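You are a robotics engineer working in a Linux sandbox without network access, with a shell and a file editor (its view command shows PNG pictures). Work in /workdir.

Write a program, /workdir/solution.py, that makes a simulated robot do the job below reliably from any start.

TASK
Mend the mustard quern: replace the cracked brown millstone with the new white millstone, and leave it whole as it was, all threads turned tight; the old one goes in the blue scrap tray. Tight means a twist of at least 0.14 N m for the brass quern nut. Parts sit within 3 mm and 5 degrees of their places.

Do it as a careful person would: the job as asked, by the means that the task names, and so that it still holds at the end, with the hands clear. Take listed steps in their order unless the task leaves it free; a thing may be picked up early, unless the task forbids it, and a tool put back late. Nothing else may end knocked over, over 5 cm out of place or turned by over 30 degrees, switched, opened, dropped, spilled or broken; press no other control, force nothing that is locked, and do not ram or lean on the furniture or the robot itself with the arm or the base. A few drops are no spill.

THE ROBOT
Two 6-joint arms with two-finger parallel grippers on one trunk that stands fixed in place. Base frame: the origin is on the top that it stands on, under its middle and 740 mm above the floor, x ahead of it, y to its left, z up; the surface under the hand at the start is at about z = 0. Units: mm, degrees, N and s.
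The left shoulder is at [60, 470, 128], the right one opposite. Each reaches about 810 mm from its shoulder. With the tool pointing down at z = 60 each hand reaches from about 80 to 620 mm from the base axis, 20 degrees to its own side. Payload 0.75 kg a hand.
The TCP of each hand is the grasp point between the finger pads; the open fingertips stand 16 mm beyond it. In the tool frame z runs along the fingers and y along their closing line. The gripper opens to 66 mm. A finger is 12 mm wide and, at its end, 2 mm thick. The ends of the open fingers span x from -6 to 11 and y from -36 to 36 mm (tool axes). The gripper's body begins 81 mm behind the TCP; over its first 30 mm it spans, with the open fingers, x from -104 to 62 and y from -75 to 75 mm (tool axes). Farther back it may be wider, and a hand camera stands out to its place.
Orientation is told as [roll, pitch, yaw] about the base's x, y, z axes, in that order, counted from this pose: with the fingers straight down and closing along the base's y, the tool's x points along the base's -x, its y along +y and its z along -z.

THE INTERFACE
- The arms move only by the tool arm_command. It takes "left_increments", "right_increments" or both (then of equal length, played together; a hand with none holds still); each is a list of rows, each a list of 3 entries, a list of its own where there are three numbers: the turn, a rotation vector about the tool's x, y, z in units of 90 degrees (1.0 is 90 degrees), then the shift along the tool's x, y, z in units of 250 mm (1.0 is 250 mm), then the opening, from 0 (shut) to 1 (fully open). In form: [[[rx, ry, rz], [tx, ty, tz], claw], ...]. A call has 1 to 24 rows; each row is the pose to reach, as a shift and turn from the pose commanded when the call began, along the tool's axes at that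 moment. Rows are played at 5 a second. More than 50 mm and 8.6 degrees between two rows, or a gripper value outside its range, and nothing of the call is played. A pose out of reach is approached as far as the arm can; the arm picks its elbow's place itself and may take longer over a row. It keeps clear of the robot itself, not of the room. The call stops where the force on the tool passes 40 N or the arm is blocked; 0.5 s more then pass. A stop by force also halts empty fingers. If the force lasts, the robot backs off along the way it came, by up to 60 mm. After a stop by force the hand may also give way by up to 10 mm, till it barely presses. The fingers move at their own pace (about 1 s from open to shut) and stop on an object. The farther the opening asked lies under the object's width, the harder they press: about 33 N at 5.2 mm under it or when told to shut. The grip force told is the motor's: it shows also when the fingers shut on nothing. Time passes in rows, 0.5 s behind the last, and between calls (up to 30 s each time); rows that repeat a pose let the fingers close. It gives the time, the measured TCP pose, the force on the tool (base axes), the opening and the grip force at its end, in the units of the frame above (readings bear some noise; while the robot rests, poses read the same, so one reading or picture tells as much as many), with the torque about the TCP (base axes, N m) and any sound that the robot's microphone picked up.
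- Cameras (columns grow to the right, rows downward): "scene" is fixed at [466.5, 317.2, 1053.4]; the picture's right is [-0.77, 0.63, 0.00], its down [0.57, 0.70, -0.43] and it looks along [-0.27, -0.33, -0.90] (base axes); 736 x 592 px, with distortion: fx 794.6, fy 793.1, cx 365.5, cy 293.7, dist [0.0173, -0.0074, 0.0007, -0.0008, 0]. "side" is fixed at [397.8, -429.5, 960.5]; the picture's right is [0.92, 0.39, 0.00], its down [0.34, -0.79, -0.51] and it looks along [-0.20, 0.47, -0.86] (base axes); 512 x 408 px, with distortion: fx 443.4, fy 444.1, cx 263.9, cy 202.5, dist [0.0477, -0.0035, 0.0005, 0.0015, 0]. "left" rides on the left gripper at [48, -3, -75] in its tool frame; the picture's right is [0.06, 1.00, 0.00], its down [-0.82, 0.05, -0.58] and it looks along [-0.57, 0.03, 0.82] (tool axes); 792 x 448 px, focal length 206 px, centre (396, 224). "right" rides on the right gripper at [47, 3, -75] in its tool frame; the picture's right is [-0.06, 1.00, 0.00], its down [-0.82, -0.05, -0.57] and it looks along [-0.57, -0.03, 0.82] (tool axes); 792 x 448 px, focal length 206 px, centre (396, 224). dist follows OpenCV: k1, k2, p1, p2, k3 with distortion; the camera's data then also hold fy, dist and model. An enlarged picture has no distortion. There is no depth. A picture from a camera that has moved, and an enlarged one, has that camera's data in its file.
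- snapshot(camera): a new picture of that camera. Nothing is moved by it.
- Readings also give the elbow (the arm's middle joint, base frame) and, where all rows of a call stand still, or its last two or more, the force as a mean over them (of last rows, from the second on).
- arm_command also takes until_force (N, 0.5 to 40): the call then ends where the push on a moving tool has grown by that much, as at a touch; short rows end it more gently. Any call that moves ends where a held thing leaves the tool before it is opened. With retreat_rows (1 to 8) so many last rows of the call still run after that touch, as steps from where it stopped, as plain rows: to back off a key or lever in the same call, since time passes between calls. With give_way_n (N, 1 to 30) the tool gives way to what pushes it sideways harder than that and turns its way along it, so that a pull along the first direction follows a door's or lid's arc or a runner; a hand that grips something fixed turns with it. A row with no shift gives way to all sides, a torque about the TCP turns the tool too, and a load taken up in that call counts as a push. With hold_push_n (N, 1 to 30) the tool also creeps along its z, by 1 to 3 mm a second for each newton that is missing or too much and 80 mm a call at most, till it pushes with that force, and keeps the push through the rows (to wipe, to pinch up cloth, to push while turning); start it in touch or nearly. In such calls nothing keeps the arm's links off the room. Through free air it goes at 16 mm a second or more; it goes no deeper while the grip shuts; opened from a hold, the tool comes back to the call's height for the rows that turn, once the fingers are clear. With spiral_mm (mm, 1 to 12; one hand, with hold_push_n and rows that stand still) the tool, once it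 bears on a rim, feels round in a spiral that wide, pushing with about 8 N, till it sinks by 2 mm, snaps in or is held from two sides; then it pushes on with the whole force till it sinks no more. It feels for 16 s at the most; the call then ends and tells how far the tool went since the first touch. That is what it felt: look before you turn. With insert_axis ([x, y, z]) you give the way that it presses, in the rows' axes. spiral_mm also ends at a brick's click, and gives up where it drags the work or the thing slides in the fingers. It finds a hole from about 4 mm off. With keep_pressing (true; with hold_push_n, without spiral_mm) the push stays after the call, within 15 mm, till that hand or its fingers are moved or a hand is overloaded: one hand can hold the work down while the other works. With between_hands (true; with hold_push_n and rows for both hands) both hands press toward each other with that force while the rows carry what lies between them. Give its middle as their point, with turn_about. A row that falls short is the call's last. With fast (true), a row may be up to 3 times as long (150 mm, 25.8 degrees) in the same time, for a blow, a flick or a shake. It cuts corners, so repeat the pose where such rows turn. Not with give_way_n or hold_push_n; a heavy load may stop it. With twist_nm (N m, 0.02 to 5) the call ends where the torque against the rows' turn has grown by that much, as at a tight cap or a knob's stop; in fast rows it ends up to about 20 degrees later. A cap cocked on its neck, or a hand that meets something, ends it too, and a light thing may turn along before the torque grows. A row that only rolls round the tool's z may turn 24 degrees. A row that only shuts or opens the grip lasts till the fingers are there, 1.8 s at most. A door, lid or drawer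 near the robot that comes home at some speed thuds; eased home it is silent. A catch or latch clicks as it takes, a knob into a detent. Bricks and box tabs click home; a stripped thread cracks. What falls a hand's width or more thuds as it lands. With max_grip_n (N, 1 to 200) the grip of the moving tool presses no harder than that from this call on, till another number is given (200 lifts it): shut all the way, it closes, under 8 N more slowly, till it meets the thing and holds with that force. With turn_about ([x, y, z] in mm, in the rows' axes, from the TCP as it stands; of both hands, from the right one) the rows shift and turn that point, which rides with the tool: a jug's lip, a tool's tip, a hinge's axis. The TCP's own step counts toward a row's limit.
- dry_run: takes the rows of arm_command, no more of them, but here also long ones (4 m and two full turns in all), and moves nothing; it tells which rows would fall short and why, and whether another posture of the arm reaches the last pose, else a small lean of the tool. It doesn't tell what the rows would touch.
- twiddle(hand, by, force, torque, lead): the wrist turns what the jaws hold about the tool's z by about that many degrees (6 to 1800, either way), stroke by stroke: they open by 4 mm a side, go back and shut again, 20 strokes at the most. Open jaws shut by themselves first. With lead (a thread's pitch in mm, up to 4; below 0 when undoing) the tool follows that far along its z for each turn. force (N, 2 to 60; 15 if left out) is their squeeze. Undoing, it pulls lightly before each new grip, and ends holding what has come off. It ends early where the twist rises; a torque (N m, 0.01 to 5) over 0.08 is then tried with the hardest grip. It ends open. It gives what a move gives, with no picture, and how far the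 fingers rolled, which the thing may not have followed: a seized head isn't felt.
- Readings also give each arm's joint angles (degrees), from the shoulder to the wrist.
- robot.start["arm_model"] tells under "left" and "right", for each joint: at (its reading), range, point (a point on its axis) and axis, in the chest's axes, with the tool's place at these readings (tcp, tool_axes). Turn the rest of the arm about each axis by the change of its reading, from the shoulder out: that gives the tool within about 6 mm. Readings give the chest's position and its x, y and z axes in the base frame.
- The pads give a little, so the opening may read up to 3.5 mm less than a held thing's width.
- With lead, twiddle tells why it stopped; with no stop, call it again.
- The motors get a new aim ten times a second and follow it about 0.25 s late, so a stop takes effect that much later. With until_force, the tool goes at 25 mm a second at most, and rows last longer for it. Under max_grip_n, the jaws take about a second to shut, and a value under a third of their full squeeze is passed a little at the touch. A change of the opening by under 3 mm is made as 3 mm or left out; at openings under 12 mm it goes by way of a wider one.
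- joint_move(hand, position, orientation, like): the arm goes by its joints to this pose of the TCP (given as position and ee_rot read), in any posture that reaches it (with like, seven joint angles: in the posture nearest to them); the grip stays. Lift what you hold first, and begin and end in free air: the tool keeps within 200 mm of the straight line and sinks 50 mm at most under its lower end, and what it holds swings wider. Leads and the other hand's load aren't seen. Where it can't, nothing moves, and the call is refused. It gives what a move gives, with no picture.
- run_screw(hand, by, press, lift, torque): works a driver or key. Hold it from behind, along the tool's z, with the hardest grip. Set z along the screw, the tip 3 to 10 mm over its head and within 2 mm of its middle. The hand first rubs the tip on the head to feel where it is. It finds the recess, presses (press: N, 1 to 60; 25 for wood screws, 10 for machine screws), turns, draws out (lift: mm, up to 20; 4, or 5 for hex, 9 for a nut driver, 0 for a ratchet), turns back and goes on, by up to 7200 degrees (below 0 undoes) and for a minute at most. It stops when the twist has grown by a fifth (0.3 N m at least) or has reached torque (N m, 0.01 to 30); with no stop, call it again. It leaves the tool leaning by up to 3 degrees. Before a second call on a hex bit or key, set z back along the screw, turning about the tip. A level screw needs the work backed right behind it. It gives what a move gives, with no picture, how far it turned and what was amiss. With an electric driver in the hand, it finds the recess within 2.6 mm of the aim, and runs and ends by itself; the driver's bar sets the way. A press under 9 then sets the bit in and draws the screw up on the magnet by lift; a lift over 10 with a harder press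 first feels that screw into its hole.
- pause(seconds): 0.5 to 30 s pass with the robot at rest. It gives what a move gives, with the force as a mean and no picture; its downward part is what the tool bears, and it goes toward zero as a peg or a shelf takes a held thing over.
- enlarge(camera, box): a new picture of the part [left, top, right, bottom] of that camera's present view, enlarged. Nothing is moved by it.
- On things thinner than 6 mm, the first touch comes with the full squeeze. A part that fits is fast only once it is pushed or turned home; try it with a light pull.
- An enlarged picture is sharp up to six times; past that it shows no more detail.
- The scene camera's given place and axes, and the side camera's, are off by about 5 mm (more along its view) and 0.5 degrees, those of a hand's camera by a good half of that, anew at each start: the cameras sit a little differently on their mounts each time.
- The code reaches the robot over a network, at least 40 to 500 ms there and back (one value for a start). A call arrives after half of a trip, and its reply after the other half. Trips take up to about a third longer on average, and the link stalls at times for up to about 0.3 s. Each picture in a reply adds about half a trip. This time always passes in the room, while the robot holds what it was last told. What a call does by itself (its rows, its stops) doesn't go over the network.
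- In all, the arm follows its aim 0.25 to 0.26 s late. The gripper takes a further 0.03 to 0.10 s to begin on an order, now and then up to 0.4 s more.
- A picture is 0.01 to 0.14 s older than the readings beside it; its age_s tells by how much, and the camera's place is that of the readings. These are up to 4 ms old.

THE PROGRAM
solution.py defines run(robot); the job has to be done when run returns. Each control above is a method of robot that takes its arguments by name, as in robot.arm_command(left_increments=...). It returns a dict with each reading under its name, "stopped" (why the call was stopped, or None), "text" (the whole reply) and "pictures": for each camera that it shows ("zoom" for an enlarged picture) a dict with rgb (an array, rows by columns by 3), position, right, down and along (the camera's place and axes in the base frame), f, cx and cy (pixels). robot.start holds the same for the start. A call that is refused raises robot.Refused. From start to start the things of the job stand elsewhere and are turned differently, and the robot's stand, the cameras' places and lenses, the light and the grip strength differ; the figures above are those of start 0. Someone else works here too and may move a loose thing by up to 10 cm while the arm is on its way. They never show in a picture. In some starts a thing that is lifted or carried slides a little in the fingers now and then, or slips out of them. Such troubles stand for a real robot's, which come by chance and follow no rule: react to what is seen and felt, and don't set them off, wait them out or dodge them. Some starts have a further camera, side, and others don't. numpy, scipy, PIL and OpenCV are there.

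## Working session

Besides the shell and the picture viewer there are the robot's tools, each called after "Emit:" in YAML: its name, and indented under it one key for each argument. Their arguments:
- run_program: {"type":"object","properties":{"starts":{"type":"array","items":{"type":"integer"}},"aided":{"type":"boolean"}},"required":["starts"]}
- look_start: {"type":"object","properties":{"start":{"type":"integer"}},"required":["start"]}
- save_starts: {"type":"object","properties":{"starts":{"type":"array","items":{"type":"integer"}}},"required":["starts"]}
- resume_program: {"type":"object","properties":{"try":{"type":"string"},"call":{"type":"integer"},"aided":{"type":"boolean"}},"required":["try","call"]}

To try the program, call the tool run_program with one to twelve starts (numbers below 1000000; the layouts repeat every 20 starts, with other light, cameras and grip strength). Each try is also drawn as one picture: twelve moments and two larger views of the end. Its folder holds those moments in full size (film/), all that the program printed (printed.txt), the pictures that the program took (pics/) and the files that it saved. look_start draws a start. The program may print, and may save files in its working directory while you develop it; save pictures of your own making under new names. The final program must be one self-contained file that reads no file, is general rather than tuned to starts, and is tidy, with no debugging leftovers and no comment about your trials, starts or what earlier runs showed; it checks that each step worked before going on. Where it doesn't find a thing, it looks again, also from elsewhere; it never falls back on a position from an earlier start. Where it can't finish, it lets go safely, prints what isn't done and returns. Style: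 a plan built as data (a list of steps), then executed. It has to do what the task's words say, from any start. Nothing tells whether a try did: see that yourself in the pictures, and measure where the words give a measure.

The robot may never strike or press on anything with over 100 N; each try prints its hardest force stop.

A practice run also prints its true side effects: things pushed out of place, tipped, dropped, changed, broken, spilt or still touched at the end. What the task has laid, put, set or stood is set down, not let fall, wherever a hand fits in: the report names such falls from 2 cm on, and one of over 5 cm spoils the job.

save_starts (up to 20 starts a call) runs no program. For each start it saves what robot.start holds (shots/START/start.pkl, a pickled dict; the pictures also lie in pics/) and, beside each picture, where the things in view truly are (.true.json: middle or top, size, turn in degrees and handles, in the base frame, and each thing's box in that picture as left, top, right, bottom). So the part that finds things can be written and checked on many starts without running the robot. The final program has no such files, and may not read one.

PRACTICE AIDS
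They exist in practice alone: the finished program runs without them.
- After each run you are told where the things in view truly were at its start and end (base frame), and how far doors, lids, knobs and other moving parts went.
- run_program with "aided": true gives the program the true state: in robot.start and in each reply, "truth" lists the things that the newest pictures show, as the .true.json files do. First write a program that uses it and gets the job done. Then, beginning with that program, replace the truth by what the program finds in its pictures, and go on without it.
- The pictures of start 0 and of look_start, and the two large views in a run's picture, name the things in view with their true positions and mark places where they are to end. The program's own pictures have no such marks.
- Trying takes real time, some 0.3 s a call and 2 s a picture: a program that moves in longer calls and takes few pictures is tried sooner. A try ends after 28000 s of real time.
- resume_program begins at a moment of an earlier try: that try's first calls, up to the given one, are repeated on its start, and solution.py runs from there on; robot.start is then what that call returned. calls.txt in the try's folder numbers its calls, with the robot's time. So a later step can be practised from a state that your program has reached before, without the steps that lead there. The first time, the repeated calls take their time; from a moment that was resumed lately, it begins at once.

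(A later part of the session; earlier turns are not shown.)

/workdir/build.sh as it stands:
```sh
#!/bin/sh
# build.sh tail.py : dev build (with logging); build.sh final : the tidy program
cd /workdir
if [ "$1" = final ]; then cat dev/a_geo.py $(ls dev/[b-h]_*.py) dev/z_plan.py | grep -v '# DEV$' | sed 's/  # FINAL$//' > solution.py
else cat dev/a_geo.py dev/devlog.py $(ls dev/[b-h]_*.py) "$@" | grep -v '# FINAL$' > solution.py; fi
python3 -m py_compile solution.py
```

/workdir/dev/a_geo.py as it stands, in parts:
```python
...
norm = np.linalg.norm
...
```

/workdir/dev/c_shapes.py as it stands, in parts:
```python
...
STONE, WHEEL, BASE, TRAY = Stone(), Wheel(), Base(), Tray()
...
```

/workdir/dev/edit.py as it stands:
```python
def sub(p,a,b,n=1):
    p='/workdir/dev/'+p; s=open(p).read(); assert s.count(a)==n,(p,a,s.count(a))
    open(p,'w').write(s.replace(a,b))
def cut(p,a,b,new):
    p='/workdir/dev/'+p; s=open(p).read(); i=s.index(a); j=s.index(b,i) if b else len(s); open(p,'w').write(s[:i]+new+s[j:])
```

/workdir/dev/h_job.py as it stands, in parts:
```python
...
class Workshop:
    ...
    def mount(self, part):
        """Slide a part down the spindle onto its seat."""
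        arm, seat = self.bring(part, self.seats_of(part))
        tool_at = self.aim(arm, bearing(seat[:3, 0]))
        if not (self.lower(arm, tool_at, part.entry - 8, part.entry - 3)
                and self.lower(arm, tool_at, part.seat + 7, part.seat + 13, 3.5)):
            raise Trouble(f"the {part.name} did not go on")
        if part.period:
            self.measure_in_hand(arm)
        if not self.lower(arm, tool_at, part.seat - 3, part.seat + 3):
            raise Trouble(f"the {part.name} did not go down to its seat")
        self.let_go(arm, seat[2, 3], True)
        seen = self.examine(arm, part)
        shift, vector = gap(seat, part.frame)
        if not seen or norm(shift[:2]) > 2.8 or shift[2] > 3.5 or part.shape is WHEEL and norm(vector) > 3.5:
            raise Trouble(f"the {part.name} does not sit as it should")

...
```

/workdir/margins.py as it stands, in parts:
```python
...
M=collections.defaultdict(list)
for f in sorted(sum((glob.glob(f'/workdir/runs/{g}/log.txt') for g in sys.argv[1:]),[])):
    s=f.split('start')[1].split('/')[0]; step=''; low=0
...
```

Emit:
run_program:
  starts: [392,393,394,395,396,397,398,399,400,401,402,403]
  aided: true

```text
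start 392: the program ran to its end; ended at 615 s after 287 calls; force stops 0; side effects: none; picture: runs/064_start392/film.png
truly, at the start (base frame, mm): new white millstone middle [72.0, -245.0, 21.0], turned 3.0 degrees; yellow stone cover middle [182.0, 30.0, 73.0], turned 90.0 degrees; red hand wheel middle [182.0, 31.0, 122.0], turned 90.0 degrees; brass quern nut middle [182.0, 30.0, 133.0], turned 90.0 degrees; cracked brown millstone middle [182.0, 30.0, 69.0], turned 90.0 degrees; quern scrap top [217.0, 269.0, 4.0], turned 122.0 degrees; blue scrap tray middle [217.0, 269.0, 15.0], turned 122.0 degrees
truly, at the end (base frame, mm): new white millstone middle [182.0, 29.0, 69.0], turned -30.0 degrees; yellow stone cover middle [183.0, 30.0, 73.0], turned 90.0 degrees; red hand wheel middle [182.0, 31.0, 122.0], turned 89.0 degrees; brass quern nut middle [182.0, 30.0, 133.0], turned 146.0 degrees; cracked brown millstone middle [217.0, 270.0, 25.0], turned 90.0 degrees; quern scrap top [217.0, 269.0, 4.0], turned 122.0 degrees; blue scrap tray middle [217.0, 269.0, 15.0], turned 122.0 degrees
The quern is mended.

start 393: the program ran to its end; ended at 686 s after 324 calls; force stops 0; side effects: none; picture: runs/064_start393/film.png
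truly, at the start (base frame, mm): new white millstone middle [306.0, -140.0, 21.0], turned -83.0 degrees; yellow stone cover middle [132.0, 30.0, 73.0], turned 90.0 degrees; red hand wheel middle [132.0, 31.0, 122.0], turned 90.0 degrees; brass quern nut middle [132.0, 30.0, 133.0], turned 90.0 degrees; quern scrap top [61.0, 244.0, 4.0], turned 62.0 degrees; blue scrap tray middle [61.0, 244.0, 15.0], turned 62.0 degrees
truly, at the end (base frame, mm): new white millstone middle [132.0, 30.0, 69.0], turned -90.0 degrees; yellow stone cover middle [133.0, 29.0, 73.0], turned 90.0 degrees; red hand wheel middle [132.0, 31.0, 122.0], turned 90.0 degrees; brass quern nut middle [132.0, 30.0, 133.0], turned 137.0 degrees; cracked brown millstone middle [62.0, 243.0, 25.0], turned 30.0 degrees; quern scrap top [61.0, 244.0, 4.0], turned 62.0 degrees
The quern is mended.

start 394: the program ran to its end; ended at 628 s after 305 calls; force stops 0; side effects: none; picture: runs/064_start394/film.png
truly, at the start (base frame, mm): new white millstone middle [254.0, 104.0, 21.0], turned 120.0 degrees; yellow stone cover middle [268.0, -80.0, 73.0], turned -90.0 degrees; red hand wheel middle [268.0, -81.0, 122.0], turned -90.0 degrees; brass quern nut middle [268.0, -80.0, 133.0], turned -90.0 degrees; quern scrap top [210.0, -274.0, 4.0], turned -95.0 degrees; blue scrap tray middle [210.0, -274.0, 15.0], turned -95.0 degrees
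truly, at the end (base frame, mm): new white millstone middle [268.0, -81.0, 69.0], turned 150.0 degrees; yellow stone cover middle [268.0, -80.0, 73.0], turned -90.0 degrees; red hand wheel middle [268.0, -81.0, 122.0], turned -90.0 degrees; brass quern nut middle [268.0, -80.0, 133.0], turned 58.0 degrees; cracked brown millstone middle [209.0, -270.0, 25.0], turned -89.0 degrees; quern scrap top [210.0, -274.0, 4.0], turned -95.0 degrees; blue scrap tray middle [210.0, -274.0, 15.0], turned -95.0 degrees
The quern is mended.

start 395: the program ran to its end; ended at 729 s after 318 calls; force stops 0; side effects: none; picture: runs/064_start395/film.png
truly, at the start (base frame, mm): new white millstone middle [249.0, 217.0, 21.0], turned 61.0 degrees; yellow stone cover middle [268.0, -80.0, 73.0], turned -90.0 degrees; red hand wheel middle [268.0, -81.0, 122.0], turned -90.0 degrees; brass quern nut middle [268.0, -80.0, 133.0], turned -90.0 degrees; cracked brown millstone middle [268.0, -80.0, 69.0], turned -90.0 degrees; quern scrap top [219.0, -262.0, 4.0], turned -70.0 degrees; blue scrap tray middle [219.0, -262.0, 15.0], turned -70.0 degrees; quern leaflet middle [504.0, -94.0, 133.0], turned -78.0 degrees
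truly, at the end (base frame, mm): new white millstone middle [268.0, -81.0, 69.0], turned 30.0 degrees; yellow stone cover middle [269.0, -81.0, 73.0], turned -90.0 degrees; red hand wheel middle [268.0, -82.0, 122.0], turned -91.0 degrees; brass quern nut middle [268.0, -80.0, 133.0], turned 68.0 degrees; cracked brown millstone middle [219.0, -261.0, 25.0], turned -90.0 degrees; quern scrap top [219.0, -261.0, 4.0], turned -70.0 degrees; blue scrap tray middle [219.0, -261.0, 15.0], turned -70.0 degrees; quern leaflet middle [504.0, -94.0, 133.0], turned -78.0 degrees
The quern is mended.

start 396: the program ran to its end; ended at 599 s after 290 calls; force stops 0; side effects: none; picture: runs/064_start396/film.png
truly, at the start (base frame, mm): new white millstone middle [102.0, -261.0, 21.0], turned -50.0 degrees; yellow stone cover middle [132.0, -20.0, 73.0], turned 90.0 degrees; red hand wheel middle [132.0, -19.0, 122.0], turned 90.0 degrees; brass quern nut middle [132.0, -20.0, 133.0], turned 90.0 degrees; cracked brown millstone middle [132.0, -20.0, 69.0], turned 90.0 degrees; quern scrap top [195.0, 169.0, 4.0], turned 123.0 degrees
truly, at the end (base frame, mm): new white millstone middle [132.0, -19.0, 69.0], turned -91.0 degrees; yellow stone cover middle [133.0, -20.0, 73.0], turned 90.0 degrees; red hand wheel middle [132.0, -18.0, 122.0], turned 90.0 degrees; brass quern nut middle [132.0, -20.0, 133.0], turned 107.0 degrees; cracked brown millstone middle [195.0, 168.0, 25.0], turned 59.0 degrees; quern scrap top [195.0, 169.0, 4.0], turned 123.0 degrees; blue scrap tray middle [195.0, 169.0, 15.0], turned 123.0 degrees
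The quern is mended.

start 397: the program ran to its end; ended at 670 s after 298 calls; force stops 0; side effects: none; picture: runs/064_start397/film.png
truly, at the start (base frame, mm): new white millstone middle [123.0, -280.0, 21.0], turned 55.0 degrees; yellow stone cover middle [132.0, -20.0, 73.0], turned 90.0 degrees; red hand wheel middle [132.0, -19.0, 122.0], turned 90.0 degrees; brass quern nut middle [132.0, -20.0, 133.0], turned 90.0 degrees; cracked brown millstone middle [132.0, -20.0, 69.0], turned 90.0 degrees; quern scrap top [67.0, 224.0, 4.0], turned 68.0 degrees
truly, at the end (base frame, mm): new white millstone middle [132.0, -20.0, 69.0], turned 28.0 degrees; yellow stone cover middle [132.0, -19.0, 73.0], turned 90.0 degrees; red hand wheel middle [132.0, -19.0, 122.0], turned 89.0 degrees; brass quern nut middle [132.0, -20.0, 133.0], turned 152.0 degrees; cracked brown millstone middle [66.0, 224.0, 25.0], turned 29.0 degrees; quern scrap top [67.0, 224.0, 4.0], turned 68.0 degrees
The quern is mended.

start 398: the program ran to its end; ended at 663 s after 308 calls; force stops 0; side effects: none; picture: runs/064_start398/film.png
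truly, at the start (base frame, mm): new white millstone middle [278.0, 152.0, 21.0], turned -147.0 degrees; yellow stone cover middle [268.0, -80.0, 73.0], turned -90.0 degrees; red hand wheel middle [268.0, -81.0, 122.0], turned -90.0 degrees; brass quern nut middle [268.0, -80.0, 133.0], turned -90.0 degrees; cracked brown millstone middle [268.0, -80.0, 69.0], turned -90.0 degrees; quern scrap top [142.0, -258.0, 4.0], turned -99.0 degrees; quern leaflet middle [510.0, 34.0, 133.0], turned -76.0 degrees; blue scrap tray middle [142.0, -258.0, 15.0], turned -99.0 degrees
truly, at the end (base frame, mm): new white millstone middle [268.0, -80.0, 69.0], turned 150.0 degrees; yellow stone cover middle [268.0, -79.0, 73.0], turned -90.0 degrees; red hand wheel middle [268.0, -81.0, 122.0], turned -89.0 degrees; brass quern nut middle [268.0, -80.0, 133.0], turned -34.0 degrees; cracked brown millstone middle [143.0, -258.0, 25.0], turned -90.0 degrees; quern scrap top [142.0, -258.0, 4.0], turned -99.0 degrees; blue scrap tray middle [142.0, -258.0, 15.0], turned -99.0 degrees
The quern is mended.

start 399: the program ran to its end; ended at 602 s after 289 calls; force stops 0; side effects: none; picture: runs/064_start399/film.png
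truly, at the start (base frame, mm): new white millstone middle [137.0, 125.0, 21.0], turned -80.0 degrees; yellow stone cover middle [268.0, 20.0, 73.0], turned -90.0 degrees; red hand wheel middle [268.0, 19.0, 122.0], turned -90.0 degrees; brass quern nut middle [268.0, 20.0, 133.0], turned -90.0 degrees; cracked brown millstone middle [268.0, 20.0, 69.0], turned -90.0 degrees; quern scrap top [232.0, -174.0, 4.0], turned -111.0 degrees; blue scrap tray middle [232.0, -174.0, 15.0], turned -111.0 degrees; quern leaflet middle [570.0, 64.0, 133.0], turned -110.0 degrees
truly, at the end (base frame, mm): new white millstone middle [269.0, 20.0, 69.0], turned -90.0 degrees; yellow stone cover middle [267.0, 19.0, 73.0], turned -90.0 degrees; red hand wheel middle [268.0, 19.0, 122.0], turned -91.0 degrees; brass quern nut middle [268.0, 20.0, 133.0], turned -21.0 degrees; cracked brown millstone middle [234.0, -173.0, 25.0], turned -90.0 degrees; quern scrap top [232.0, -173.0, 4.0], turned -111.0 degrees; blue scrap tray middle [232.0, -173.0, 15.0], turned -111.0 degrees
The quern is mended.

start 400: the program ran to its end; ended at 652 s after 295 calls; force stops 0; side effects: none; picture: runs/064_start400/film.png
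truly, at the start (base frame, mm): new white millstone middle [147.0, -279.0, 21.0], turned 156.0 degrees; yellow stone cover middle [182.0, -70.0, 73.0], turned 90.0 degrees; red hand wheel middle [182.0, -69.0, 122.0], turned 90.0 degrees; brass quern nut middle [182.0, -70.0, 133.0], turned 90.0 degrees; quern scrap top [233.0, 105.0, 4.0], turned 60.0 degrees
truly, at the end (base frame, mm): new white millstone middle [182.0, -69.0, 69.0], turned 150.0 degrees; yellow stone cover middle [182.0, -69.0, 73.0], turned 89.0 degrees; red hand wheel middle [182.0, -69.0, 122.0], turned 91.0 degrees; brass quern nut middle [182.0, -70.0, 133.0], turned 158.0 degrees; cracked brown millstone middle [234.0, 105.0, 25.0], turned 120.0 degrees; quern scrap top [233.0, 105.0, 4.0], turned 60.0 degrees
The quern is mended.

start 401: the program ran to its end; ended at 595 s after 290 calls; force stops 0; side effects: none; picture: runs/064_start401/film.png
truly, at the start (base frame, mm): new white millstone middle [349.0, 152.0, 21.0], turned -33.0 degrees; yellow stone cover middle [268.0, -80.0, 73.0], turned -90.0 degrees; red hand wheel middle [268.0, -81.0, 122.0], turned -90.0 degrees; brass quern nut middle [268.0, -80.0, 133.0], turned -90.0 degrees; cracked brown millstone middle [268.0, -80.0, 69.0], turned -90.0 degrees; quern scrap top [312.0, -268.0, 4.0], turned -67.0 degrees; blue scrap tray middle [312.0, -268.0, 15.0], turned -67.0 degrees; quern leaflet middle [579.0, -53.0, 133.0], turned -99.0 degrees
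truly, at the end (base frame, mm): new white millstone middle [267.0, -80.0, 69.0], turned -30.0 degrees; yellow stone cover middle [268.0, -80.0, 73.0], turned -90.0 degrees; red hand wheel middle [268.0, -81.0, 122.0], turned -89.0 degrees; brass quern nut middle [268.0, -80.0, 133.0], turned 67.0 degrees; cracked brown millstone middle [307.0, -258.0, 25.0], turned -121.0 degrees; quern scrap top [312.0, -268.0, 4.0], turned -67.0 degrees; blue scrap tray middle [312.0, -268.0, 15.0], turned -67.0 degrees
The quern is mended.

start 402: the program ran to its end; ended at 637 s after 280 calls; force stops 0; side effects: none; picture: runs/064_start402/film.png
truly, at the start (base frame, mm): new white millstone middle [290.0, 202.0, 21.0], turned -172.0 degrees; yellow stone cover middle [218.0, 70.0, 73.0], turned -90.0 degrees; red hand wheel middle [218.0, 69.0, 122.0], turned -90.0 degrees; brass quern nut middle [218.0, 70.0, 133.0], turned -90.0 degrees; cracked brown millstone middle [218.0, 70.0, 69.0], turned -90.0 degrees; quern scrap top [185.0, -180.0, 4.0], turned -110.0 degrees; quern leaflet middle [483.0, 86.0, 133.0], turned -88.0 degrees; blue scrap tray middle [185.0, -180.0, 15.0], turned -110.0 degrees
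truly, at the end (base frame, mm): new white millstone middle [218.0, 70.0, 69.0], turned -150.0 degrees; yellow stone cover middle [217.0, 70.0, 73.0], turned -90.0 degrees; red hand wheel middle [218.0, 68.0, 122.0], turned -90.0 degrees; brass quern nut middle [218.0, 70.0, 133.0], turned -23.0 degrees; cracked brown millstone middle [186.0, -180.0, 25.0], turned -89.0 degrees; quern scrap top [185.0, -180.0, 4.0], turned -110.0 degrees; blue scrap tray middle [185.0, -180.0, 15.0], turned -110.0 degrees; quern leaflet middle [483.0, 86.0, 133.0], turned -88.0 degrees
The quern is mended.

start 403: the program ran to its end; ended at 718 s after 301 calls; force stops 0; side effects: none; picture: runs/064_start403/film.png
truly, at the start (base frame, mm): new white millstone middle [218.0, 174.0, 21.0], turned 178.0 degrees; yellow stone cover middle [168.0, 20.0, 73.0], turned -90.0 degrees; red hand wheel middle [168.0, 19.0, 122.0], turned -90.0 degrees; brass quern nut middle [168.0, 20.0, 133.0], turned -90.0 degrees; cracked brown millstone middle [168.0, 20.0, 69.0], turned -90.0 degrees; quern scrap top [197.0, -165.0, 4.0], turned -77.0 degrees; quern leaflet middle [444.0, -103.0, 133.0], turned -88.0 degrees; blue scrap tray middle [197.0, -165.0, 15.0], turned -77.0 degrees
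truly, at the end (base frame, mm): new white millstone middle [168.0, 20.0, 69.0], turned 150.0 degrees; yellow stone cover middle [169.0, 19.0, 73.0], turned -90.0 degrees; red hand wheel middle [168.0, 19.0, 122.0], turned -90.0 degrees; brass quern nut middle [168.0, 20.0, 133.0], turned 101.0 degrees; cracked brown millstone middle [196.0, -163.0, 25.0], turned -120.0 degrees; quern scrap top [197.0, -165.0, 4.0], turned -77.0 degrees; quern leaflet middle [444.0, -103.0, 133.0], turned -88.0 degrees; blue scrap tray middle [197.0, -165.0, 15.0], turned -77.0 degrees
The quern is mended.
```

```bash
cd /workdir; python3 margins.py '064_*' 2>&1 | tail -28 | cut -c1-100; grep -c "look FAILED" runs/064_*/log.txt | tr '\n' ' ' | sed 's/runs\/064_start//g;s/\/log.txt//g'
```

```text
examine brass nut              n  24 med   0.97 | 0.84@395 0.86@397 0.90@393 0.90@397
examine cover                  n  49 med   0.98 | 0.87@397 0.88@395 0.91@396 0.91@397
examine cracked millstone      n  48 med   0.97 | 0.91@396 0.92@396 0.92@396 0.94@396
examine hand wheel             n  49 med   0.97 | 0.90@395 0.91@395 0.91@395 0.91@397
examine white millstone        n  37 med   0.98 | 0.81@398 0.82@397 0.82@397 0.83@398
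first spot hand wheel          n  12 med   0.69 | 0.62@394 0.66@401 0.67@393 0.67@398
first spot scrap tray          n  12 med   0.97 | 0.91@394 0.94@401 0.95@397 0.95@402
first spot white millstone     n  12 med   1.00 | 0.99@392 0.99@396 0.99@399 0.99@400
in hand brass nut              n  52 med   0.99 | 0.97@394 0.97@400 0.97@402 0.98@393
in hand cover                  n  49 med   0.98 | 0.95@395 0.96@394 0.96@394 0.96@395
in hand cracked millstone      n  25 med   0.96 | 0.80@396 0.91@402 0.93@397 0.93@400
in hand hand wheel             n  60 med   0.92 | 0.85@397 0.86@395 0.86@397 0.86@397
in hand white millstone        n  43 med   0.93 | 0.77@397 0.81@397 0.84@398 0.85@397
knob gap                       n  62 med   0.70 | 0.10@396 0.44@396 0.60@393 0.60@393
nip max                        n  12 med   0.26 | 0.23@395 0.25@394 0.25@402 0.26@393
nut seen                       n  36 med   0.95 | 0.89@402 0.90@397 0.90@402 0.91@392
quern nut                      n  12 med   0.93 | 0.78@397 0.79@395 0.86@394 0.86@400
quern wheel                    n  12 med   0.91 | 0.82@395 0.83@400 0.84@401 0.87@397
reach brass nut                n  24 med   0.94 | 0.81@397 0.88@402 0.89@392 0.89@397
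reach cover                    n  48 med   0.98 | 0.82@395 0.84@394 0.85@395 0.86@397
reach cracked millstone        n  24 med   0.96 | 0.87@396 0.91@394 0.91@396 0.91@402
reach hand wheel               n  48 med   0.93 | 0.84@395 0.84@395 0.85@397 0.85@397
reach white millstone          n  24 med   0.97 | 0.83@397 0.86@397 0.87@398 0.89@398
surface                        n  36 med   1.00 | 1.00@398 1.00@392 1.00@392 1.00@392
width cover                    n  24 med  25.50 | 23.70@401 23.90@398 24.20@401 24.60@400
width nut                      n  12 med  25.20 | 24.90@392 25.00@393 25.00@398 25.10@400
width stone                    n  24 med  26.70 | 26.60@392 26.70@393 26.70@393 26.70@394
width wheel                    n  24 med  27.90 | 27.50@403 27.60@397 27.60@399 27.70@393
392:0 393:0 394:0 395:1 396:0 397:0 398:0 399:0 400:0 401:0 402:0 403:0 
```

Emit:
run_program:
  starts: [404,405,406,407,408,409,410,411,412,413,414,415]
  aided: true

```text
start 404: the program ran to its end; ended at 658 s after 284 calls; force stops 0; side effects: none; picture: runs/065_start404/film.png
truly, at the start (base frame, mm): new white millstone middle [35.0, -167.0, 21.0], turned 101.0 degrees; yellow stone cover middle [182.0, -70.0, 73.0], turned 90.0 degrees; red hand wheel middle [182.0, -69.0, 122.0], turned 90.0 degrees; brass quern nut middle [182.0, -70.0, 133.0], turned 90.0 degrees; cracked brown millstone middle [182.0, -70.0, 69.0], turned 90.0 degrees; quern scrap top [248.0, 138.0, 4.0], turned 91.0 degrees
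truly, at the end (base frame, mm): new white millstone middle [182.0, -71.0, 69.0], turned -151.0 degrees; yellow stone cover middle [181.0, -71.0, 73.0], turned 90.0 degrees; red hand wheel middle [182.0, -69.0, 122.0], turned 91.0 degrees; brass quern nut middle [182.0, -70.0, 133.0], turned 120.0 degrees; cracked brown millstone middle [248.0, 137.0, 25.0], turned 120.0 degrees; quern scrap top [248.0, 137.0, 4.0], turned 91.0 degrees; blue scrap tray middle [248.0, 137.0, 15.0], turned 91.0 degrees
The quern is mended.

start 405: the program ran to its end; ended at 692 s after 376 calls; force stops 0; side effects: none; picture: runs/065_start405/film.png
truly, at the start (base frame, mm): new white millstone middle [7.0, -184.0, 21.0], turned 152.0 degrees; yellow stone cover middle [132.0, -20.0, 73.0], turned 90.0 degrees; red hand wheel middle [132.0, -19.0, 122.0], turned 90.0 degrees; brass quern nut middle [132.0, -20.0, 133.0], turned 90.0 degrees; cracked brown millstone middle [132.0, -20.0, 69.0], turned 90.0 degrees; quern scrap top [246.0, 202.0, 4.0], turned 95.0 degrees; blue scrap tray middle [246.0, 202.0, 15.0], turned 95.0 degrees
truly, at the end (base frame, mm): new white millstone middle [132.0, -21.0, 69.0], turned 150.0 degrees; yellow stone cover middle [131.0, -20.0, 73.0], turned 91.0 degrees; red hand wheel middle [132.0, -20.0, 122.0], turned 91.0 degrees; brass quern nut middle [132.0, -20.0, 133.0], turned 147.0 degrees; cracked brown millstone middle [247.0, 201.0, 25.0], turned 59.0 degrees; quern scrap top [246.0, 202.0, 4.0], turned 95.0 degrees; blue scrap tray middle [246.0, 202.0, 15.0], turned 95.0 degrees
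The quern is mended.

start 406: the program ran to its end; ended at 677 s after 313 calls; force stops 0; side effects: none; picture: runs/065_start406/film.png
truly, at the start (base frame, mm): new white millstone middle [126.0, -197.0, 21.0], turned 79.0 degrees; yellow stone cover middle [132.0, 30.0, 73.0], turned 90.0 degrees; red hand wheel middle [132.0, 31.0, 122.0], turned 90.0 degrees; brass quern nut middle [132.0, 30.0, 133.0], turned 90.0 degrees; cracked brown millstone middle [132.0, 30.0, 69.0], turned 90.0 degrees; quern scrap top [83.0, 235.0, 4.0], turned 87.0 degrees; blue scrap tray middle [83.0, 235.0, 15.0], turned 87.0 degrees
truly, at the end (base frame, mm): new white millstone middle [132.0, 30.0, 69.0], turned 30.0 degrees; yellow stone cover middle [132.0, 30.0, 73.0], turned 90.0 degrees; red hand wheel middle [132.0, 31.0, 122.0], turned 91.0 degrees; brass quern nut middle [132.0, 30.0, 133.0], turned 179.0 degrees; cracked brown millstone middle [84.0, 236.0, 25.0], turned 30.0 degrees; quern scrap top [83.0, 235.0, 4.0], turned 87.0 degrees; blue scrap tray middle [83.0, 235.0, 15.0], turned 87.0 degrees
The quern is mended.

start 407: the program ran to its end; ended at 641 s after 300 calls; force stops 0; side effects: none; picture: runs/065_start407/film.png
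truly, at the start (base frame, mm): new white millstone middle [167.0, -207.0, 21.0], turned -41.0 degrees; yellow stone cover middle [132.0, 30.0, 73.0], turned 90.0 degrees; red hand wheel middle [132.0, 31.0, 122.0], turned 90.0 degrees; brass quern nut middle [132.0, 30.0, 133.0], turned 90.0 degrees; cracked brown millstone middle [132.0, 30.0, 69.0], turned 90.0 degrees; quern scrap top [72.0, 237.0, 4.0], turned 101.0 degrees; blue scrap tray middle [72.0, 237.0, 15.0], turned 101.0 degrees
truly, at the end (base frame, mm): new white millstone middle [132.0, 30.0, 69.0], turned -91.0 degrees; yellow stone cover middle [133.0, 30.0, 73.0], turned 90.0 degrees; red hand wheel middle [132.0, 31.0, 122.0], turned 90.0 degrees; brass quern nut middle [132.0, 30.0, 133.0], turned -165.0 degrees; cracked brown millstone middle [72.0, 237.0, 25.0], turned 30.0 degrees; quern scrap top [72.0, 237.0, 4.0], turned 101.0 degrees
The quern is mended.

start 408: the program ran to its end; ended at 651 s after 294 calls; force stops 0; side effects: none; picture: runs/065_start408/film.png
truly, at the start (base frame, mm): new white millstone middle [308.0, 224.0, 21.0], turned -36.0 degrees; yellow stone cover middle [168.0, 20.0, 73.0], turned -90.0 degrees; red hand wheel middle [168.0, 19.0, 122.0], turned -90.0 degrees; brass quern nut middle [168.0, 20.0, 133.0], turned -90.0 degrees; cracked brown millstone middle [168.0, 20.0, 69.0], turned -90.0 degrees; quern scrap top [293.0, -185.0, 4.0], turned -76.0 degrees; blue scrap tray middle [293.0, -185.0, 15.0], turned -76.0 degrees; quern leaflet middle [536.0, -33.0, 133.0], turned -100.0 degrees
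truly, at the end (base frame, mm): new white millstone middle [168.0, 20.0, 69.0], turned -30.0 degrees; yellow stone cover middle [168.0, 19.0, 73.0], turned -90.0 degrees; red hand wheel middle [168.0, 19.0, 122.0], turned -90.0 degrees; brass quern nut middle [168.0, 20.0, 133.0], turned 9.0 degrees; cracked brown millstone middle [293.0, -185.0, 25.0], turned -120.0 degrees; quern scrap top [293.0, -185.0, 4.0], turned -76.0 degrees; blue scrap tray middle [293.0, -185.0, 15.0], turned -76.0 degrees
The quern is mended.

start 409: the program ran to its end; ended at 638 s after 313 calls; force stops 0; side effects: none; picture: runs/065_start409/film.png
truly, at the start (base frame, mm): new white millstone middle [255.0, 183.0, 21.0], turned -106.0 degrees; yellow stone cover middle [218.0, -30.0, 73.0], turned -90.0 degrees; red hand wheel middle [218.0, -31.0, 122.0], turned -90.0 degrees; brass quern nut middle [218.0, -30.0, 133.0], turned -90.0 degrees; cracked brown millstone middle [218.0, -30.0, 69.0], turned -90.0 degrees; quern scrap top [243.0, -224.0, 4.0], turned -109.0 degrees; blue scrap tray middle [243.0, -224.0, 15.0], turned -109.0 degrees; quern leaflet middle [529.0, -40.0, 133.0], turned -70.0 degrees
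truly, at the end (base frame, mm): new white millstone middle [218.0, -29.0, 69.0], turned -90.0 degrees; yellow stone cover middle [217.0, -29.0, 73.0], turned -90.0 degrees; red hand wheel middle [218.0, -31.0, 122.0], turned -91.0 degrees; brass quern nut middle [218.0, -30.0, 133.0], turned 15.0 degrees; cracked brown millstone middle [243.0, -223.0, 25.0], turned -90.0 degrees; quern scrap top [243.0, -224.0, 4.0], turned -109.0 degrees; blue scrap tray middle [243.0, -224.0, 15.0], turned -109.0 degrees
The quern is mended.

start 410: the program ran to its end; ended at 794 s after 358 calls; force stops 0; side effects: none; picture: runs/065_start410/film.png
truly, at the start (base frame, mm): new white millstone middle [164.0, 179.0, 21.0], turned 97.0 degrees; yellow stone cover middle [268.0, 20.0, 73.0], turned -90.0 degrees; red hand wheel middle [268.0, 19.0, 122.0], turned -90.0 degrees; brass quern nut middle [268.0, 20.0, 133.0], turned -90.0 degrees; cracked brown millstone middle [268.0, 20.0, 69.0], turned -90.0 degrees; quern scrap top [278.0, -178.0, 4.0], turned -91.0 degrees; blue scrap tray middle [278.0, -178.0, 15.0], turned -91.0 degrees; quern leaflet middle [526.0, 138.0, 133.0], turned -102.0 degrees
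truly, at the end (base frame, mm): new white millstone middle [268.0, 19.0, 69.0], turned 92.0 degrees; yellow stone cover middle [267.0, 21.0, 73.0], turned -90.0 degrees; red hand wheel middle [268.0, 19.0, 122.0], turned -91.0 degrees; brass quern nut middle [268.0, 20.0, 133.0], turned -11.0 degrees; cracked brown millstone middle [277.0, -177.0, 25.0], turned -90.0 degrees; quern scrap top [278.0, -177.0, 4.0], turned -91.0 degrees; blue scrap tray middle [278.0, -177.0, 15.0], turned -91.0 degrees; quern leaflet middle [526.0, 138.0, 133.0], turned -102.0 degrees
put the hand wheel back: the hand wheel slipped out of the fingers
The quern is mended.

start 411: the program ran to its end; ended at 635 s after 302 calls; force stops 0; side effects: none; picture: runs/065_start411/film.png
truly, at the start (base frame, mm): new white millstone middle [212.0, 221.0, 21.0], turned -50.0 degrees; yellow stone cover middle [268.0, -80.0, 73.0], turned -90.0 degrees; red hand wheel middle [268.0, -81.0, 122.0], turned -90.0 degrees; brass quern nut middle [268.0, -80.0, 133.0], turned -90.0 degrees; cracked brown millstone middle [268.0, -80.0, 69.0], turned -90.0 degrees; quern scrap top [230.0, -239.0, 4.0], turned -95.0 degrees; blue scrap tray middle [230.0, -239.0, 15.0], turned -95.0 degrees; quern leaflet middle [565.0, -31.0, 133.0], turned -76.0 degrees
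truly, at the end (base frame, mm): new white millstone middle [268.0, -80.0, 69.0], turned -90.0 degrees; yellow stone cover middle [268.0, -79.0, 73.0], turned -91.0 degrees; red hand wheel middle [269.0, -81.0, 122.0], turned -91.0 degrees; brass quern nut middle [268.0, -80.0, 133.0], turned -35.0 degrees; cracked brown millstone middle [230.0, -239.0, 25.0], turned -120.0 degrees; quern scrap top [230.0, -239.0, 4.0], turned -95.0 degrees; blue scrap tray middle [230.0, -239.0, 15.0], turned -95.0 degrees
The quern is mended.

start 412: the program ran to its end; ended at 836 s after 355 calls; force stops 0; side effects: none; picture: runs/065_start412/film.png
truly, at the start (base frame, mm): new white millstone middle [72.0, -245.0, 21.0], turned 3.0 degrees; yellow stone cover middle [182.0, 30.0, 73.0], turned 90.0 degrees; red hand wheel middle [182.0, 31.0, 122.0], turned 90.0 degrees; brass quern nut middle [182.0, 30.0, 133.0], turned 90.0 degrees; cracked brown millstone middle [182.0, 30.0, 69.0], turned 90.0 degrees; quern scrap top [217.0, 269.0, 4.0], turned 122.0 degrees; blue scrap tray middle [217.0, 269.0, 15.0], turned 122.0 degrees
truly, at the end (base frame, mm): new white millstone middle [182.0, 30.0, 69.0], turned -27.0 degrees; yellow stone cover middle [183.0, 29.0, 73.0], turned 90.0 degrees; red hand wheel middle [182.0, 30.0, 122.0], turned 90.0 degrees; brass quern nut middle [182.0, 30.0, 133.0], turned 149.0 degrees; cracked brown millstone middle [219.0, 268.0, 25.0], turned 91.0 degrees; quern scrap top [217.0, 269.0, 4.0], turned 122.0 degrees; blue scrap tray middle [217.0, 269.0, 15.0], turned 122.0 degrees
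take the hand wheel off: the hand wheel slipped out of the fingers
The quern is mended.

start 413: the program ran to its end; ended at 713 s after 342 calls; force stops 0; side effects: none; picture: runs/065_start413/film.png
truly, at the start (base frame, mm): new white millstone middle [306.0, -140.0, 21.0], turned -83.0 degrees; yellow stone cover middle [132.0, 30.0, 73.0], turned 90.0 degrees; red hand wheel middle [132.0, 31.0, 122.0], turned 90.0 degrees; brass quern nut middle [132.0, 30.0, 133.0], turned 90.0 degrees; cracked brown millstone middle [132.0, 30.0, 69.0], turned 90.0 degrees; quern scrap top [61.0, 244.0, 4.0], turned 62.0 degrees; blue scrap tray middle [61.0, 244.0, 15.0], turned 62.0 degrees
truly, at the end (base frame, mm): new white millstone middle [132.0, 29.0, 69.0], turned -97.0 degrees; yellow stone cover middle [132.0, 29.0, 73.0], turned 90.0 degrees; red hand wheel middle [132.0, 31.0, 122.0], turned 91.0 degrees; brass quern nut middle [132.0, 30.0, 133.0], turned 136.0 degrees; cracked brown millstone middle [57.0, 243.0, 25.0], turned 30.0 degrees; quern scrap top [61.0, 244.0, 4.0], turned 62.0 degrees
The quern is mended.

start 414: the program ran to its end; ended at 682 s after 299 calls; force stops 0; side effects: none; picture: runs/065_start414/film.png
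truly, at the start (base frame, mm): new white millstone middle [254.0, 104.0, 21.0], turned 120.0 degrees; yellow stone cover middle [268.0, -80.0, 73.0], turned -90.0 degrees; red hand wheel middle [268.0, -81.0, 122.0], turned -90.0 degrees; brass quern nut middle [268.0, -80.0, 133.0], turned -90.0 degrees; cracked brown millstone middle [268.0, -80.0, 69.0], turned -90.0 degrees; quern scrap top [210.0, -274.0, 4.0], turned -95.0 degrees; blue scrap tray middle [210.0, -274.0, 15.0], turned -95.0 degrees; quern leaflet middle [540.0, 14.0, 133.0], turned -80.0 degrees
truly, at the end (base frame, mm): new white millstone middle [268.0, -79.0, 69.0], turned 149.0 degrees; yellow stone cover middle [268.0, -79.0, 73.0], turned -90.0 degrees; red hand wheel middle [268.0, -81.0, 122.0], turned -90.0 degrees; brass quern nut middle [268.0, -80.0, 133.0], turned -30.0 degrees; cracked brown millstone middle [210.0, -274.0, 25.0], turned -90.0 degrees; quern scrap top [210.0, -274.0, 4.0], turned -95.0 degrees; blue scrap tray middle [210.0, -274.0, 15.0], turned -95.0 degrees
The quern is mended.

start 415: the program ran to its end; ended at 690 s after 288 calls; force stops 0; side effects: none; picture: runs/065_start415/film.png
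truly, at the start (base frame, mm): new white millstone middle [249.0, 217.0, 21.0], turned 61.0 degrees; yellow stone cover middle [268.0, -80.0, 73.0], turned -90.0 degrees; red hand wheel middle [268.0, -81.0, 122.0], turned -90.0 degrees; brass quern nut middle [268.0, -80.0, 133.0], turned -90.0 degrees; cracked brown millstone middle [268.0, -80.0, 69.0], turned -90.0 degrees; quern scrap top [219.0, -262.0, 4.0], turned -70.0 degrees; blue scrap tray middle [219.0, -262.0, 15.0], turned -70.0 degrees; quern leaflet middle [504.0, -94.0, 133.0], turned -78.0 degrees
truly, at the end (base frame, mm): new white millstone middle [268.0, -80.0, 69.0], turned 30.0 degrees; yellow stone cover middle [267.0, -80.0, 73.0], turned -90.0 degrees; red hand wheel middle [268.0, -81.0, 122.0], turned -91.0 degrees; brass quern nut middle [268.0, -80.0, 133.0], turned -33.0 degrees; cracked brown millstone middle [219.0, -261.0, 25.0], turned -121.0 degrees; quern scrap top [219.0, -261.0, 4.0], turned -70.0 degrees; blue scrap tray middle [219.0, -261.0, 15.0], turned -70.0 degrees
The quern is mended.
```

```bash
cd /workdir; awk '/##### put the cracked/,0' runs/065_start413/log.txt | grep -n -E "#####|examine (white|cracked)|in hand white|reach white|TRUTH|truth|white|lowered|over|letting" | cut -c1-210 | head -70
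```

```text
1:##### put the cracked millstone in the scrap tray
6:  examine cracked millstone [128.32  27.55  47.52] -30.65 0.0 0.98
10:  examine cracked millstone [128.25  27.61  47.65] -30.81 0.0 0.98
21:  TRUTH NEW 306,-140,21 y-83 t0 | COV -14,-239,38 y-180 t0 | WHL 144,-196,32 y150 t0 | NUT 244,181,7 y19 t0 | OLD 132,30,69 y90 t0 |
29:  spot cover [ -17.73 -240.26    0.  ] 0.0 0.9
30:  spot white millstone [ 302.93 -143.51    0.  ] 0.0 1.0
42:letting go 326.8 tool [ 53.78 238.53  46.86] w 26.6 29.6 F [-1.2  3.2  3.4] [0.1, -0.12, 0.01] 
43:  TRUTH NEW 306,-140,21 y-83 t0 | COV -14,-239,38 y-180 t0 | WHL 144,-196,32 y150 t0 | NUT 244,181,7 y19 t0 | OLD 57,243,25 y30 t0 |
48:  examine cracked millstone [ 54.27 241.31   3.84] -89.94 0.0 0.99
49:  TRUTH NEW 306,-140,21 y-83 t0 | COV -14,-239,38 y-180 t0 | WHL 144,-196,32 y150 t0 | NUT 244,181,7 y19 t0 | OLD 57,243,25 y30 t0 |
51:##### put the white millstone on
56:  spot white millstone [ 301.19 -143.14    0.  ] 0.0 0.94
57:  examine white millstone [ 301.87 -143.81   -0.23] -23.2 0.0 0.99
61:  reach white millstone [ 301.94 -143.91   -0.26] 0.97
64:  reach white millstone [ 302.12 -144.02   -0.61] 0.98
66:  TRUTH NEW 306,-140,21 y-83 t0 | COV -14,-239,38 y-180 t0 | WHL 144,-196,32 y150 t0 | NUT 244,181,7 y19 t0 | OLD 57,243,25 y30 t0 |
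70:  in hand white millstone [ 0.53 -0.14 45.72] [-0.51  0.05 -0.  ] 0.97
75:  in hand white millstone [ 0.54 -0.18 45.67] [ 0.02 -0.07  0.  ] 0.96
89:over 370.8 tool [128.66  27.22 186.48] w 26.9 30.1 F [ 0.5  4.7 -3.2] [-0.02, 0.01, 0.01] 
90:  TRUTH NEW 132,28,162 y-90 t0 | COV -14,-239,38 y-180 t0 | WHL 144,-196,32 y150 t0 | NUT 244,181,7 y19 t0 | OLD 57,243,25 y30 t0 |
92:lowered 127.1 373.8 tool [128.87  28.27 173.36] w 26.9 29.2 F [ 0.5 -1.5 -8.3] [0.19, -0.08, -0.03] 
93:  TRUTH NEW 132,29,149 y-91 t0 | COV -14,-239,38 y-180 t0 | WHL 144,-196,32 y150 t0 | NUT 244,181,7 y19 t0 | OLD 57,243,25 y30 t0 |
96:lowered 56.2 381.9 tool [129.45  29.31 102.44] w 26.6 30.4 F [-0.6 -2.2 -6.9] [0.12, -0.1, 0.02] 
97:  TRUTH NEW 132,29,78 y-92 t1 | COV -14,-239,38 y-180 t0 | WHL 144,-196,32 y150 t0 | NUT 244,181,7 y19 t0 | OLD 57,243,25 y30 t0 |
100:  in hand white millstone [ 0.99 -0.11 45.51] [-1.01  0.63  0.  ] 0.92
102:lowered 48.0 385.5 tool [128.97  28.78  94.09] w 25.8 29.9 F [ 0.   1.5 -4.4] [-0.05, 0.0, -0.03] 
103:  TRUTH NEW 132,31,69 y-97 t0 | COV -14,-239,38 y-180 t0 | WHL 144,-196,32 y150 t0 | NUT 244,181,7 y19 t0 | OLD 57,243,25 y30 t0 |
104:letting go 385.5 tool [128.97  28.78  94.09] w 25.8 29.9 F [ 0.   1.5 -4.4] [-0.05, 0.0, -0.03] 
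105:  TRUTH NEW 132,31,69 y-97 t0 | COV -14,-239,38 y-180 t0 | WHL 144,-196,32 y150 t0 | NUT 244,181,7 y19 t0 | OLD 57,243,25 y30 t0 |
109:  examine white millstone [128.53  28.16  47.96] -37.24 0.0 1.0
110:  TRUTH NEW 132,31,69 y-97 t0 | COV -14,-239,38 y-180 t0 | WHL 144,-196,32 y150 t0 | NUT 244,181,7 y19 t0 | OLD 57,243,25 y30 t0 |
112:##### put the cover back
116:  spot cover [ -20.39 -237.9     0.  ] 0.0 0.94
117:  examine cover [ -19.9  -240.6     0.87] 90.04 0.0 0.98
121:  reach cover [ -19.91 -240.6     0.93] 1.0
125:  reach cover [ -19.69 -240.75    0.93] 0.97
127:  TRUTH NEW 132,31,69 y-97 t0 | COV -14,-238,38 y-180 t0 | WHL 144,-196,32 y150 t0 | NUT 244,181,7 y19 t0 | OLD 57,243,25 y30 t0 |
131:  in hand cover [ 1.05 -0.02 71.5 ] [ 0.17 -0.16 -0.  ] 0.99
137:  in hand cover [ 1.15  0.18 71.66] [-0.17  0.32  0.  ] 1.0
151:over 442.2 tool [128.94  28.26 150.12] w 23.8 0.1 F [-0.4  1.8 -1.2] [-0.02, 0.02, 0.02] 
152:  TRUTH NEW 132,31,69 y-97 t0 | COV 132,30,115 y90 t1 | WHL 144,-196,32 y150 t0 | NUT 244,181,7 y19 t0 | OLD 57,243,25 y30 t0 |
154:lowered 64.8 445.9 tool [128.76  27.89 137.  ] w 23.8 0.0 F [ 0.6  3.1 -1.1] [0.14, 0.03, -0.01] 
155:  TRUTH NEW 132,31,69 y-97 t0 | COV 131,29,102 y90 t0 | WHL 144,-196,32 y150 t0 | NUT 244,181,7 y19 t0 | OLD 57,243,25 y30 t0 |
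157:lowered 41.3 449.1 tool [129.64  26.86 113.49] w 23.8 0.0 F [ 1.   4.2 -1.6] [0.11, -0.09, 0.0] 
158:  TRUTH NEW 132,30,69 y-97 t0 | COV 132,29,79 y90 t1 | WHL 144,-196,32 y150 t0 | NUT 244,181,7 y19 t0 | OLD 57,243,25 y30 t0 |
160:lowered 36.2 451.8 tool [129.55  26.41 108.39] w 23.8 0.1 F [-0.2 -3.8 -2.2] [0.09, -0.03, 0.02] 
161:  TRUTH NEW 132,29,69 y-97 t0 | COV 131,28,74 y90 t0 | WHL 144,-196,32 y150 t0 | NUT 244,181,7 y19 t0 | OLD 57,243,25 y30 t0 |
162:letting go 451.8 tool [129.55  26.41 108.39] w 23.8 0.1 F [-0.2 -3.8 -2.2] [0.09, -0.03, 0.02] 
163:  TRUTH NEW 132,29,69 y-97 t0 | COV 131,28,74 y90 t0 | WHL 144,-196,32 y150 t0 | NUT 244,181,7 y19 t0 | OLD 57,243,25 y30 t0 |
167:  examine cover [128.16  27.01  35.84] 0.03 0.0 0.97
168:  TRUTH NEW 132,29,69 y-97 t0 | COV 132,29,73 y90 t0 | WHL 144,-196,32 y150 t0 | NUT 244,181,7 y19 t0 | OLD 57,243,25 y30 t0 |
170:##### put the hand wheel back
186:  TRUTH NEW 132,29,69 y-97 t0 | COV 132,29,73 y90 t0 | WHL 145,-196,32 y151 t0 | NUT 244,181,7 y19 t0 | OLD 57,243,25 y30 t0 |
202:over 486.1 tool [125.3   26.43 174.56] w 27.7 30.1 F [ 0.7 -0.6 -3.1] [0.08, -0.04, 0.0] 
203:  TRUTH NEW 132,29,69 y-97 t0 | COV 132,29,73 y90 t0 | WHL 132,30,171 y90 t0 | NUT 244,181,7 y19 t0 | OLD 57,243,25 y30 t0 |
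205:lowered 129.7 489.0 tool [125.3   26.04 165.01] w 27.7 29.7 F [ 0.1  1.3 -2.7] [0.11, 0.03, 0.02] 
206:  TRUTH NEW 132,29,69 y-97 t0 | COV 132,29,73 y90 t0 | WHL 132,30,161 y90 t1 | NUT 244,181,7 y19 t0 | OLD 57,243,25 y30 t0 |
208:lowered 98.1 493.0 tool [125.18  26.34 133.4 ] w 27.4 29.8 F [ 1.2  3.4 -3. ] [0.0, -0.04, 0.03] 
209:  TRUTH NEW 132,29,69 y-97 t0 | COV 132,29,73 y90 t0 | WHL 132,30,130 y93 t1 | NUT 244,181,7 y19 t0 | OLD 57,243,25 y30 t0 |
214:lowered 92.1 496.6 tool [124.72  25.86 127.47] w 27.4 30.0 F [-0.1 -2.2 -2.9] [0.02, -0.04, 0.02] 
215:  TRUTH NEW 132,29,69 y-97 t0 | COV 132,29,73 y90 t0 | WHL 132,30,124 y91 t0 | NUT 244,181,7 y19 t0 | OLD 57,243,25 y30 t0 |
216:letting go 496.6 tool [124.72  25.86 127.47] w 27.4 30.0 F [-0.1 -2.2 -2.9] [0.02, -0.04, 0.02] 
217:  TRUTH NEW 132,29,69 y-97 t0 | COV 132,29,73 y90 t0 | WHL 132,30,124 y91 t0 | NUT 244,181,7 y19 t0 | OLD 57,243,25 y30 t0 |
223:  TRUTH NEW 132,29,69 y-97 t0 | COV 132,29,73 y90 t0 | WHL 132,31,122 y91 t0 | NUT 244,181,7 y19 t0 | OLD 57,243,25 y30 t0 |
225:##### start the nut on its thread
241:  TRUTH NEW 132,29,69 y-97 t0 | COV 132,29,73 y90 t0 | WHL 132,31,122 y91 t0 | NUT 245,181,7 y19 t0 | OLD 57,243,25 y30 t0 |
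259:over 541.5 tool [127.36  25.36 158.26] w 25.8 30.4 F [ 0.5 -2.3  0.3] [0.13, 0.02, -0.04] 
260:  TRUTH NEW 132,29,69 y-97 t0 | COV 132,29,73 y90 t0 | WHL 132,31,122 y91 t0 | NUT 132,31,146 y148 t2 | OLD 57,243,25 y30 t0 |
266:lowered 134.2 544.2 tool [127.05  25.21 153.8 ] w 25.2 30.0 F [-0.9  2.2  5.5] [0.11, 0.06, 0.07] 
267:  TRUTH NEW 132,29,69 y-97 t0 | COV 132,29,73 y90 t0 | WHL 132,31,122 y91 t0 | NUT 132,30,141 y132 t0 | OLD 57,243,25 y30 t0 |
```

```bash
cd /workdir; python3 - <<'EOF'
exec(open('/workdir/dev/edit.py').read())
sub('h_job.py','or part.shape is WHEEL and norm(vector) > 3.5:','or part.period and norm(vector) > 3.5:')
EOF
./build.sh dev/z_plan.py; ls runs/065_start413/state*; cat dev/resume.txt | tail -3; sed -n 1,86p dev/devlog.py | grep -n -A14 "def resumed"; grep -n "" runs/065_start413/calls.txt | awk '$2>330 && $2<345' | head
```

```text
runs/065_start413/state_1.pkl
runs/065_start413/state_10.pkl
runs/065_start413/state_11.pkl
runs/065_start413/state_12.pkl
runs/065_start413/state_13.pkl
runs/065_start413/state_2.pkl
runs/065_start413/state_3.pkl
runs/065_start413/state_4.pkl
runs/065_start413/state_5.pkl
runs/065_start413/state_6.pkl
runs/065_start413/state_7.pkl
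runs/065_start413/state_8.pkl
runs/065_start413/state_9.pkl
/workdir/runs/041_start145/state_c255.pkl
/workdir/runs/041_start147/state_c168.pkl
/workdir/runs/041_start151/state_c166.pkl
48:def resumed(robot):
49-    if robot.start.get('time_s',1)>0:
50-        st=load_state([l for l in open('/workdir/dev/resume.txt').read().split() if l.split('start')[-1].split('/')[0].split('_')[0]==os.getcwd().split('start')[-1].split('_')[0]][-1],robot)
51-        for k,p in make_parts().items():
52-            o=st[0].parts[k];o.__dict__={**o.__dict__,**{a:b for a,b in p.__dict__.items() if a not in ('frame','lost','askew','mounted','has_fallen') or a not in o.__dict__}}
53-            if o.__dict__.pop('dropped',0): o.lost=True
54-        upgrade(st[0])
55-        return st
56-def truth(robot,fresh=False,only=''):
57-    r=robot.snapshot(camera='scene') if fresh or 'truth' not in (robot.last or {}) else robot.last
58-    log('  TRUTH',*['%s %d,%d,%d y%d t%d |'%({'new':'NEW','yel':'COV','red':'WHL','bra':'NUT','cra':'OLD'}.get(t['name'][:3],t['name']),*t['centre'],t['yaw'],t['tilt']) for t in r.get('truth',[]) if 'centre' in t and 'leaf' not in t['name'] and 'tray' not in t['name'] and (not only or any(o in t['name'] for o in only.split()))])
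59-def tell(a,t):
60-    r=a.reply;s=a.side;log(t,r['time_s'],'tool',a.tool[:3,3],'w',a.width,r[s+'_gripper_force'],'F',a.force,r[s+'_ft_torque'],r['stopped'] or '',*[l for l in r['text'].split('\n') if not l.startswith(('left_','right_','chest','time')) and 'joints allow' not in l])
61-def zoom_at(robot,sc,p,half=75):
62-    c=sc.project(p);h=half*sc.scale_at(p)
165:165 330.7 s arm_command
166:166 330.9 s snapshot
167:167 337.2 s arm_command
168:168 338.0 s arm_command
169:169 343.1 s arm_command
170:170 343.3 s snapshot
```

```bash
cd /workdir; grep -n -i "state\|saved" runs/065_start413/log.txt | head -14; echo /workdir/runs/065_start413/state_7.pkl >> dev/resume.txt
```

```text
20:== STATE 1 call 9
37:== STATE 2 call 18
88:== STATE 3 call 83
113:== STATE 4 call 94
168:== STATE 5 call 119
213:== STATE 6 call 140
263:== STATE 7 call 166
324:== STATE 8 call 194
382:== STATE 9 call 221
437:== STATE 10 call 244
488:== STATE 11 call 271
562:== STATE 12 call 340
566:== STATE 13 call 342
```

Emit:
resume_program:
  try: "065_start413"
  call: 166
  aided: true

```text
start 413: the program ran to its end; ended at 716 s after 180 calls; force stops 0; side effects: none; picture: runs/066_start413/film.png
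truly, at the start (base frame, mm): new white millstone middle [306.0, -140.0, 21.0], turned -83.0 degrees; yellow stone cover middle [132.0, 30.0, 73.0], turned 90.0 degrees; red hand wheel middle [132.0, 31.0, 122.0], turned 90.0 degrees; brass quern nut middle [132.0, 30.0, 133.0], turned 90.0 degrees; cracked brown millstone middle [132.0, 30.0, 69.0], turned 90.0 degrees; quern scrap top [61.0, 244.0, 4.0], turned 62.0 degrees; blue scrap tray middle [61.0, 244.0, 15.0], turned 62.0 degrees
truly, at the end (base frame, mm): new white millstone middle [132.0, 30.0, 69.0], turned -90.0 degrees; yellow stone cover middle [131.0, 30.0, 73.0], turned 90.0 degrees; red hand wheel middle [132.0, 31.0, 122.0], turned 91.0 degrees; brass quern nut middle [132.0, 30.0, 133.0], turned 142.0 degrees; cracked brown millstone middle [57.0, 243.0, 25.0], turned 30.0 degrees; quern scrap top [61.0, 244.0, 4.0], turned 62.0 degrees
The quern is mended.
```

```bash
cd /workdir; cat > dev/x12.py <<'EOF'

_resumed = resumed
def resumed(robot):
    state = _resumed(robot)
    return state and (state[0], state[1] - 1)
EOF
echo /workdir/runs/065_start413/state_8.pkl >> dev/resume.txt; ./build.sh dev/z_plan.py dev/x12.py
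```

```text
(no output)
```

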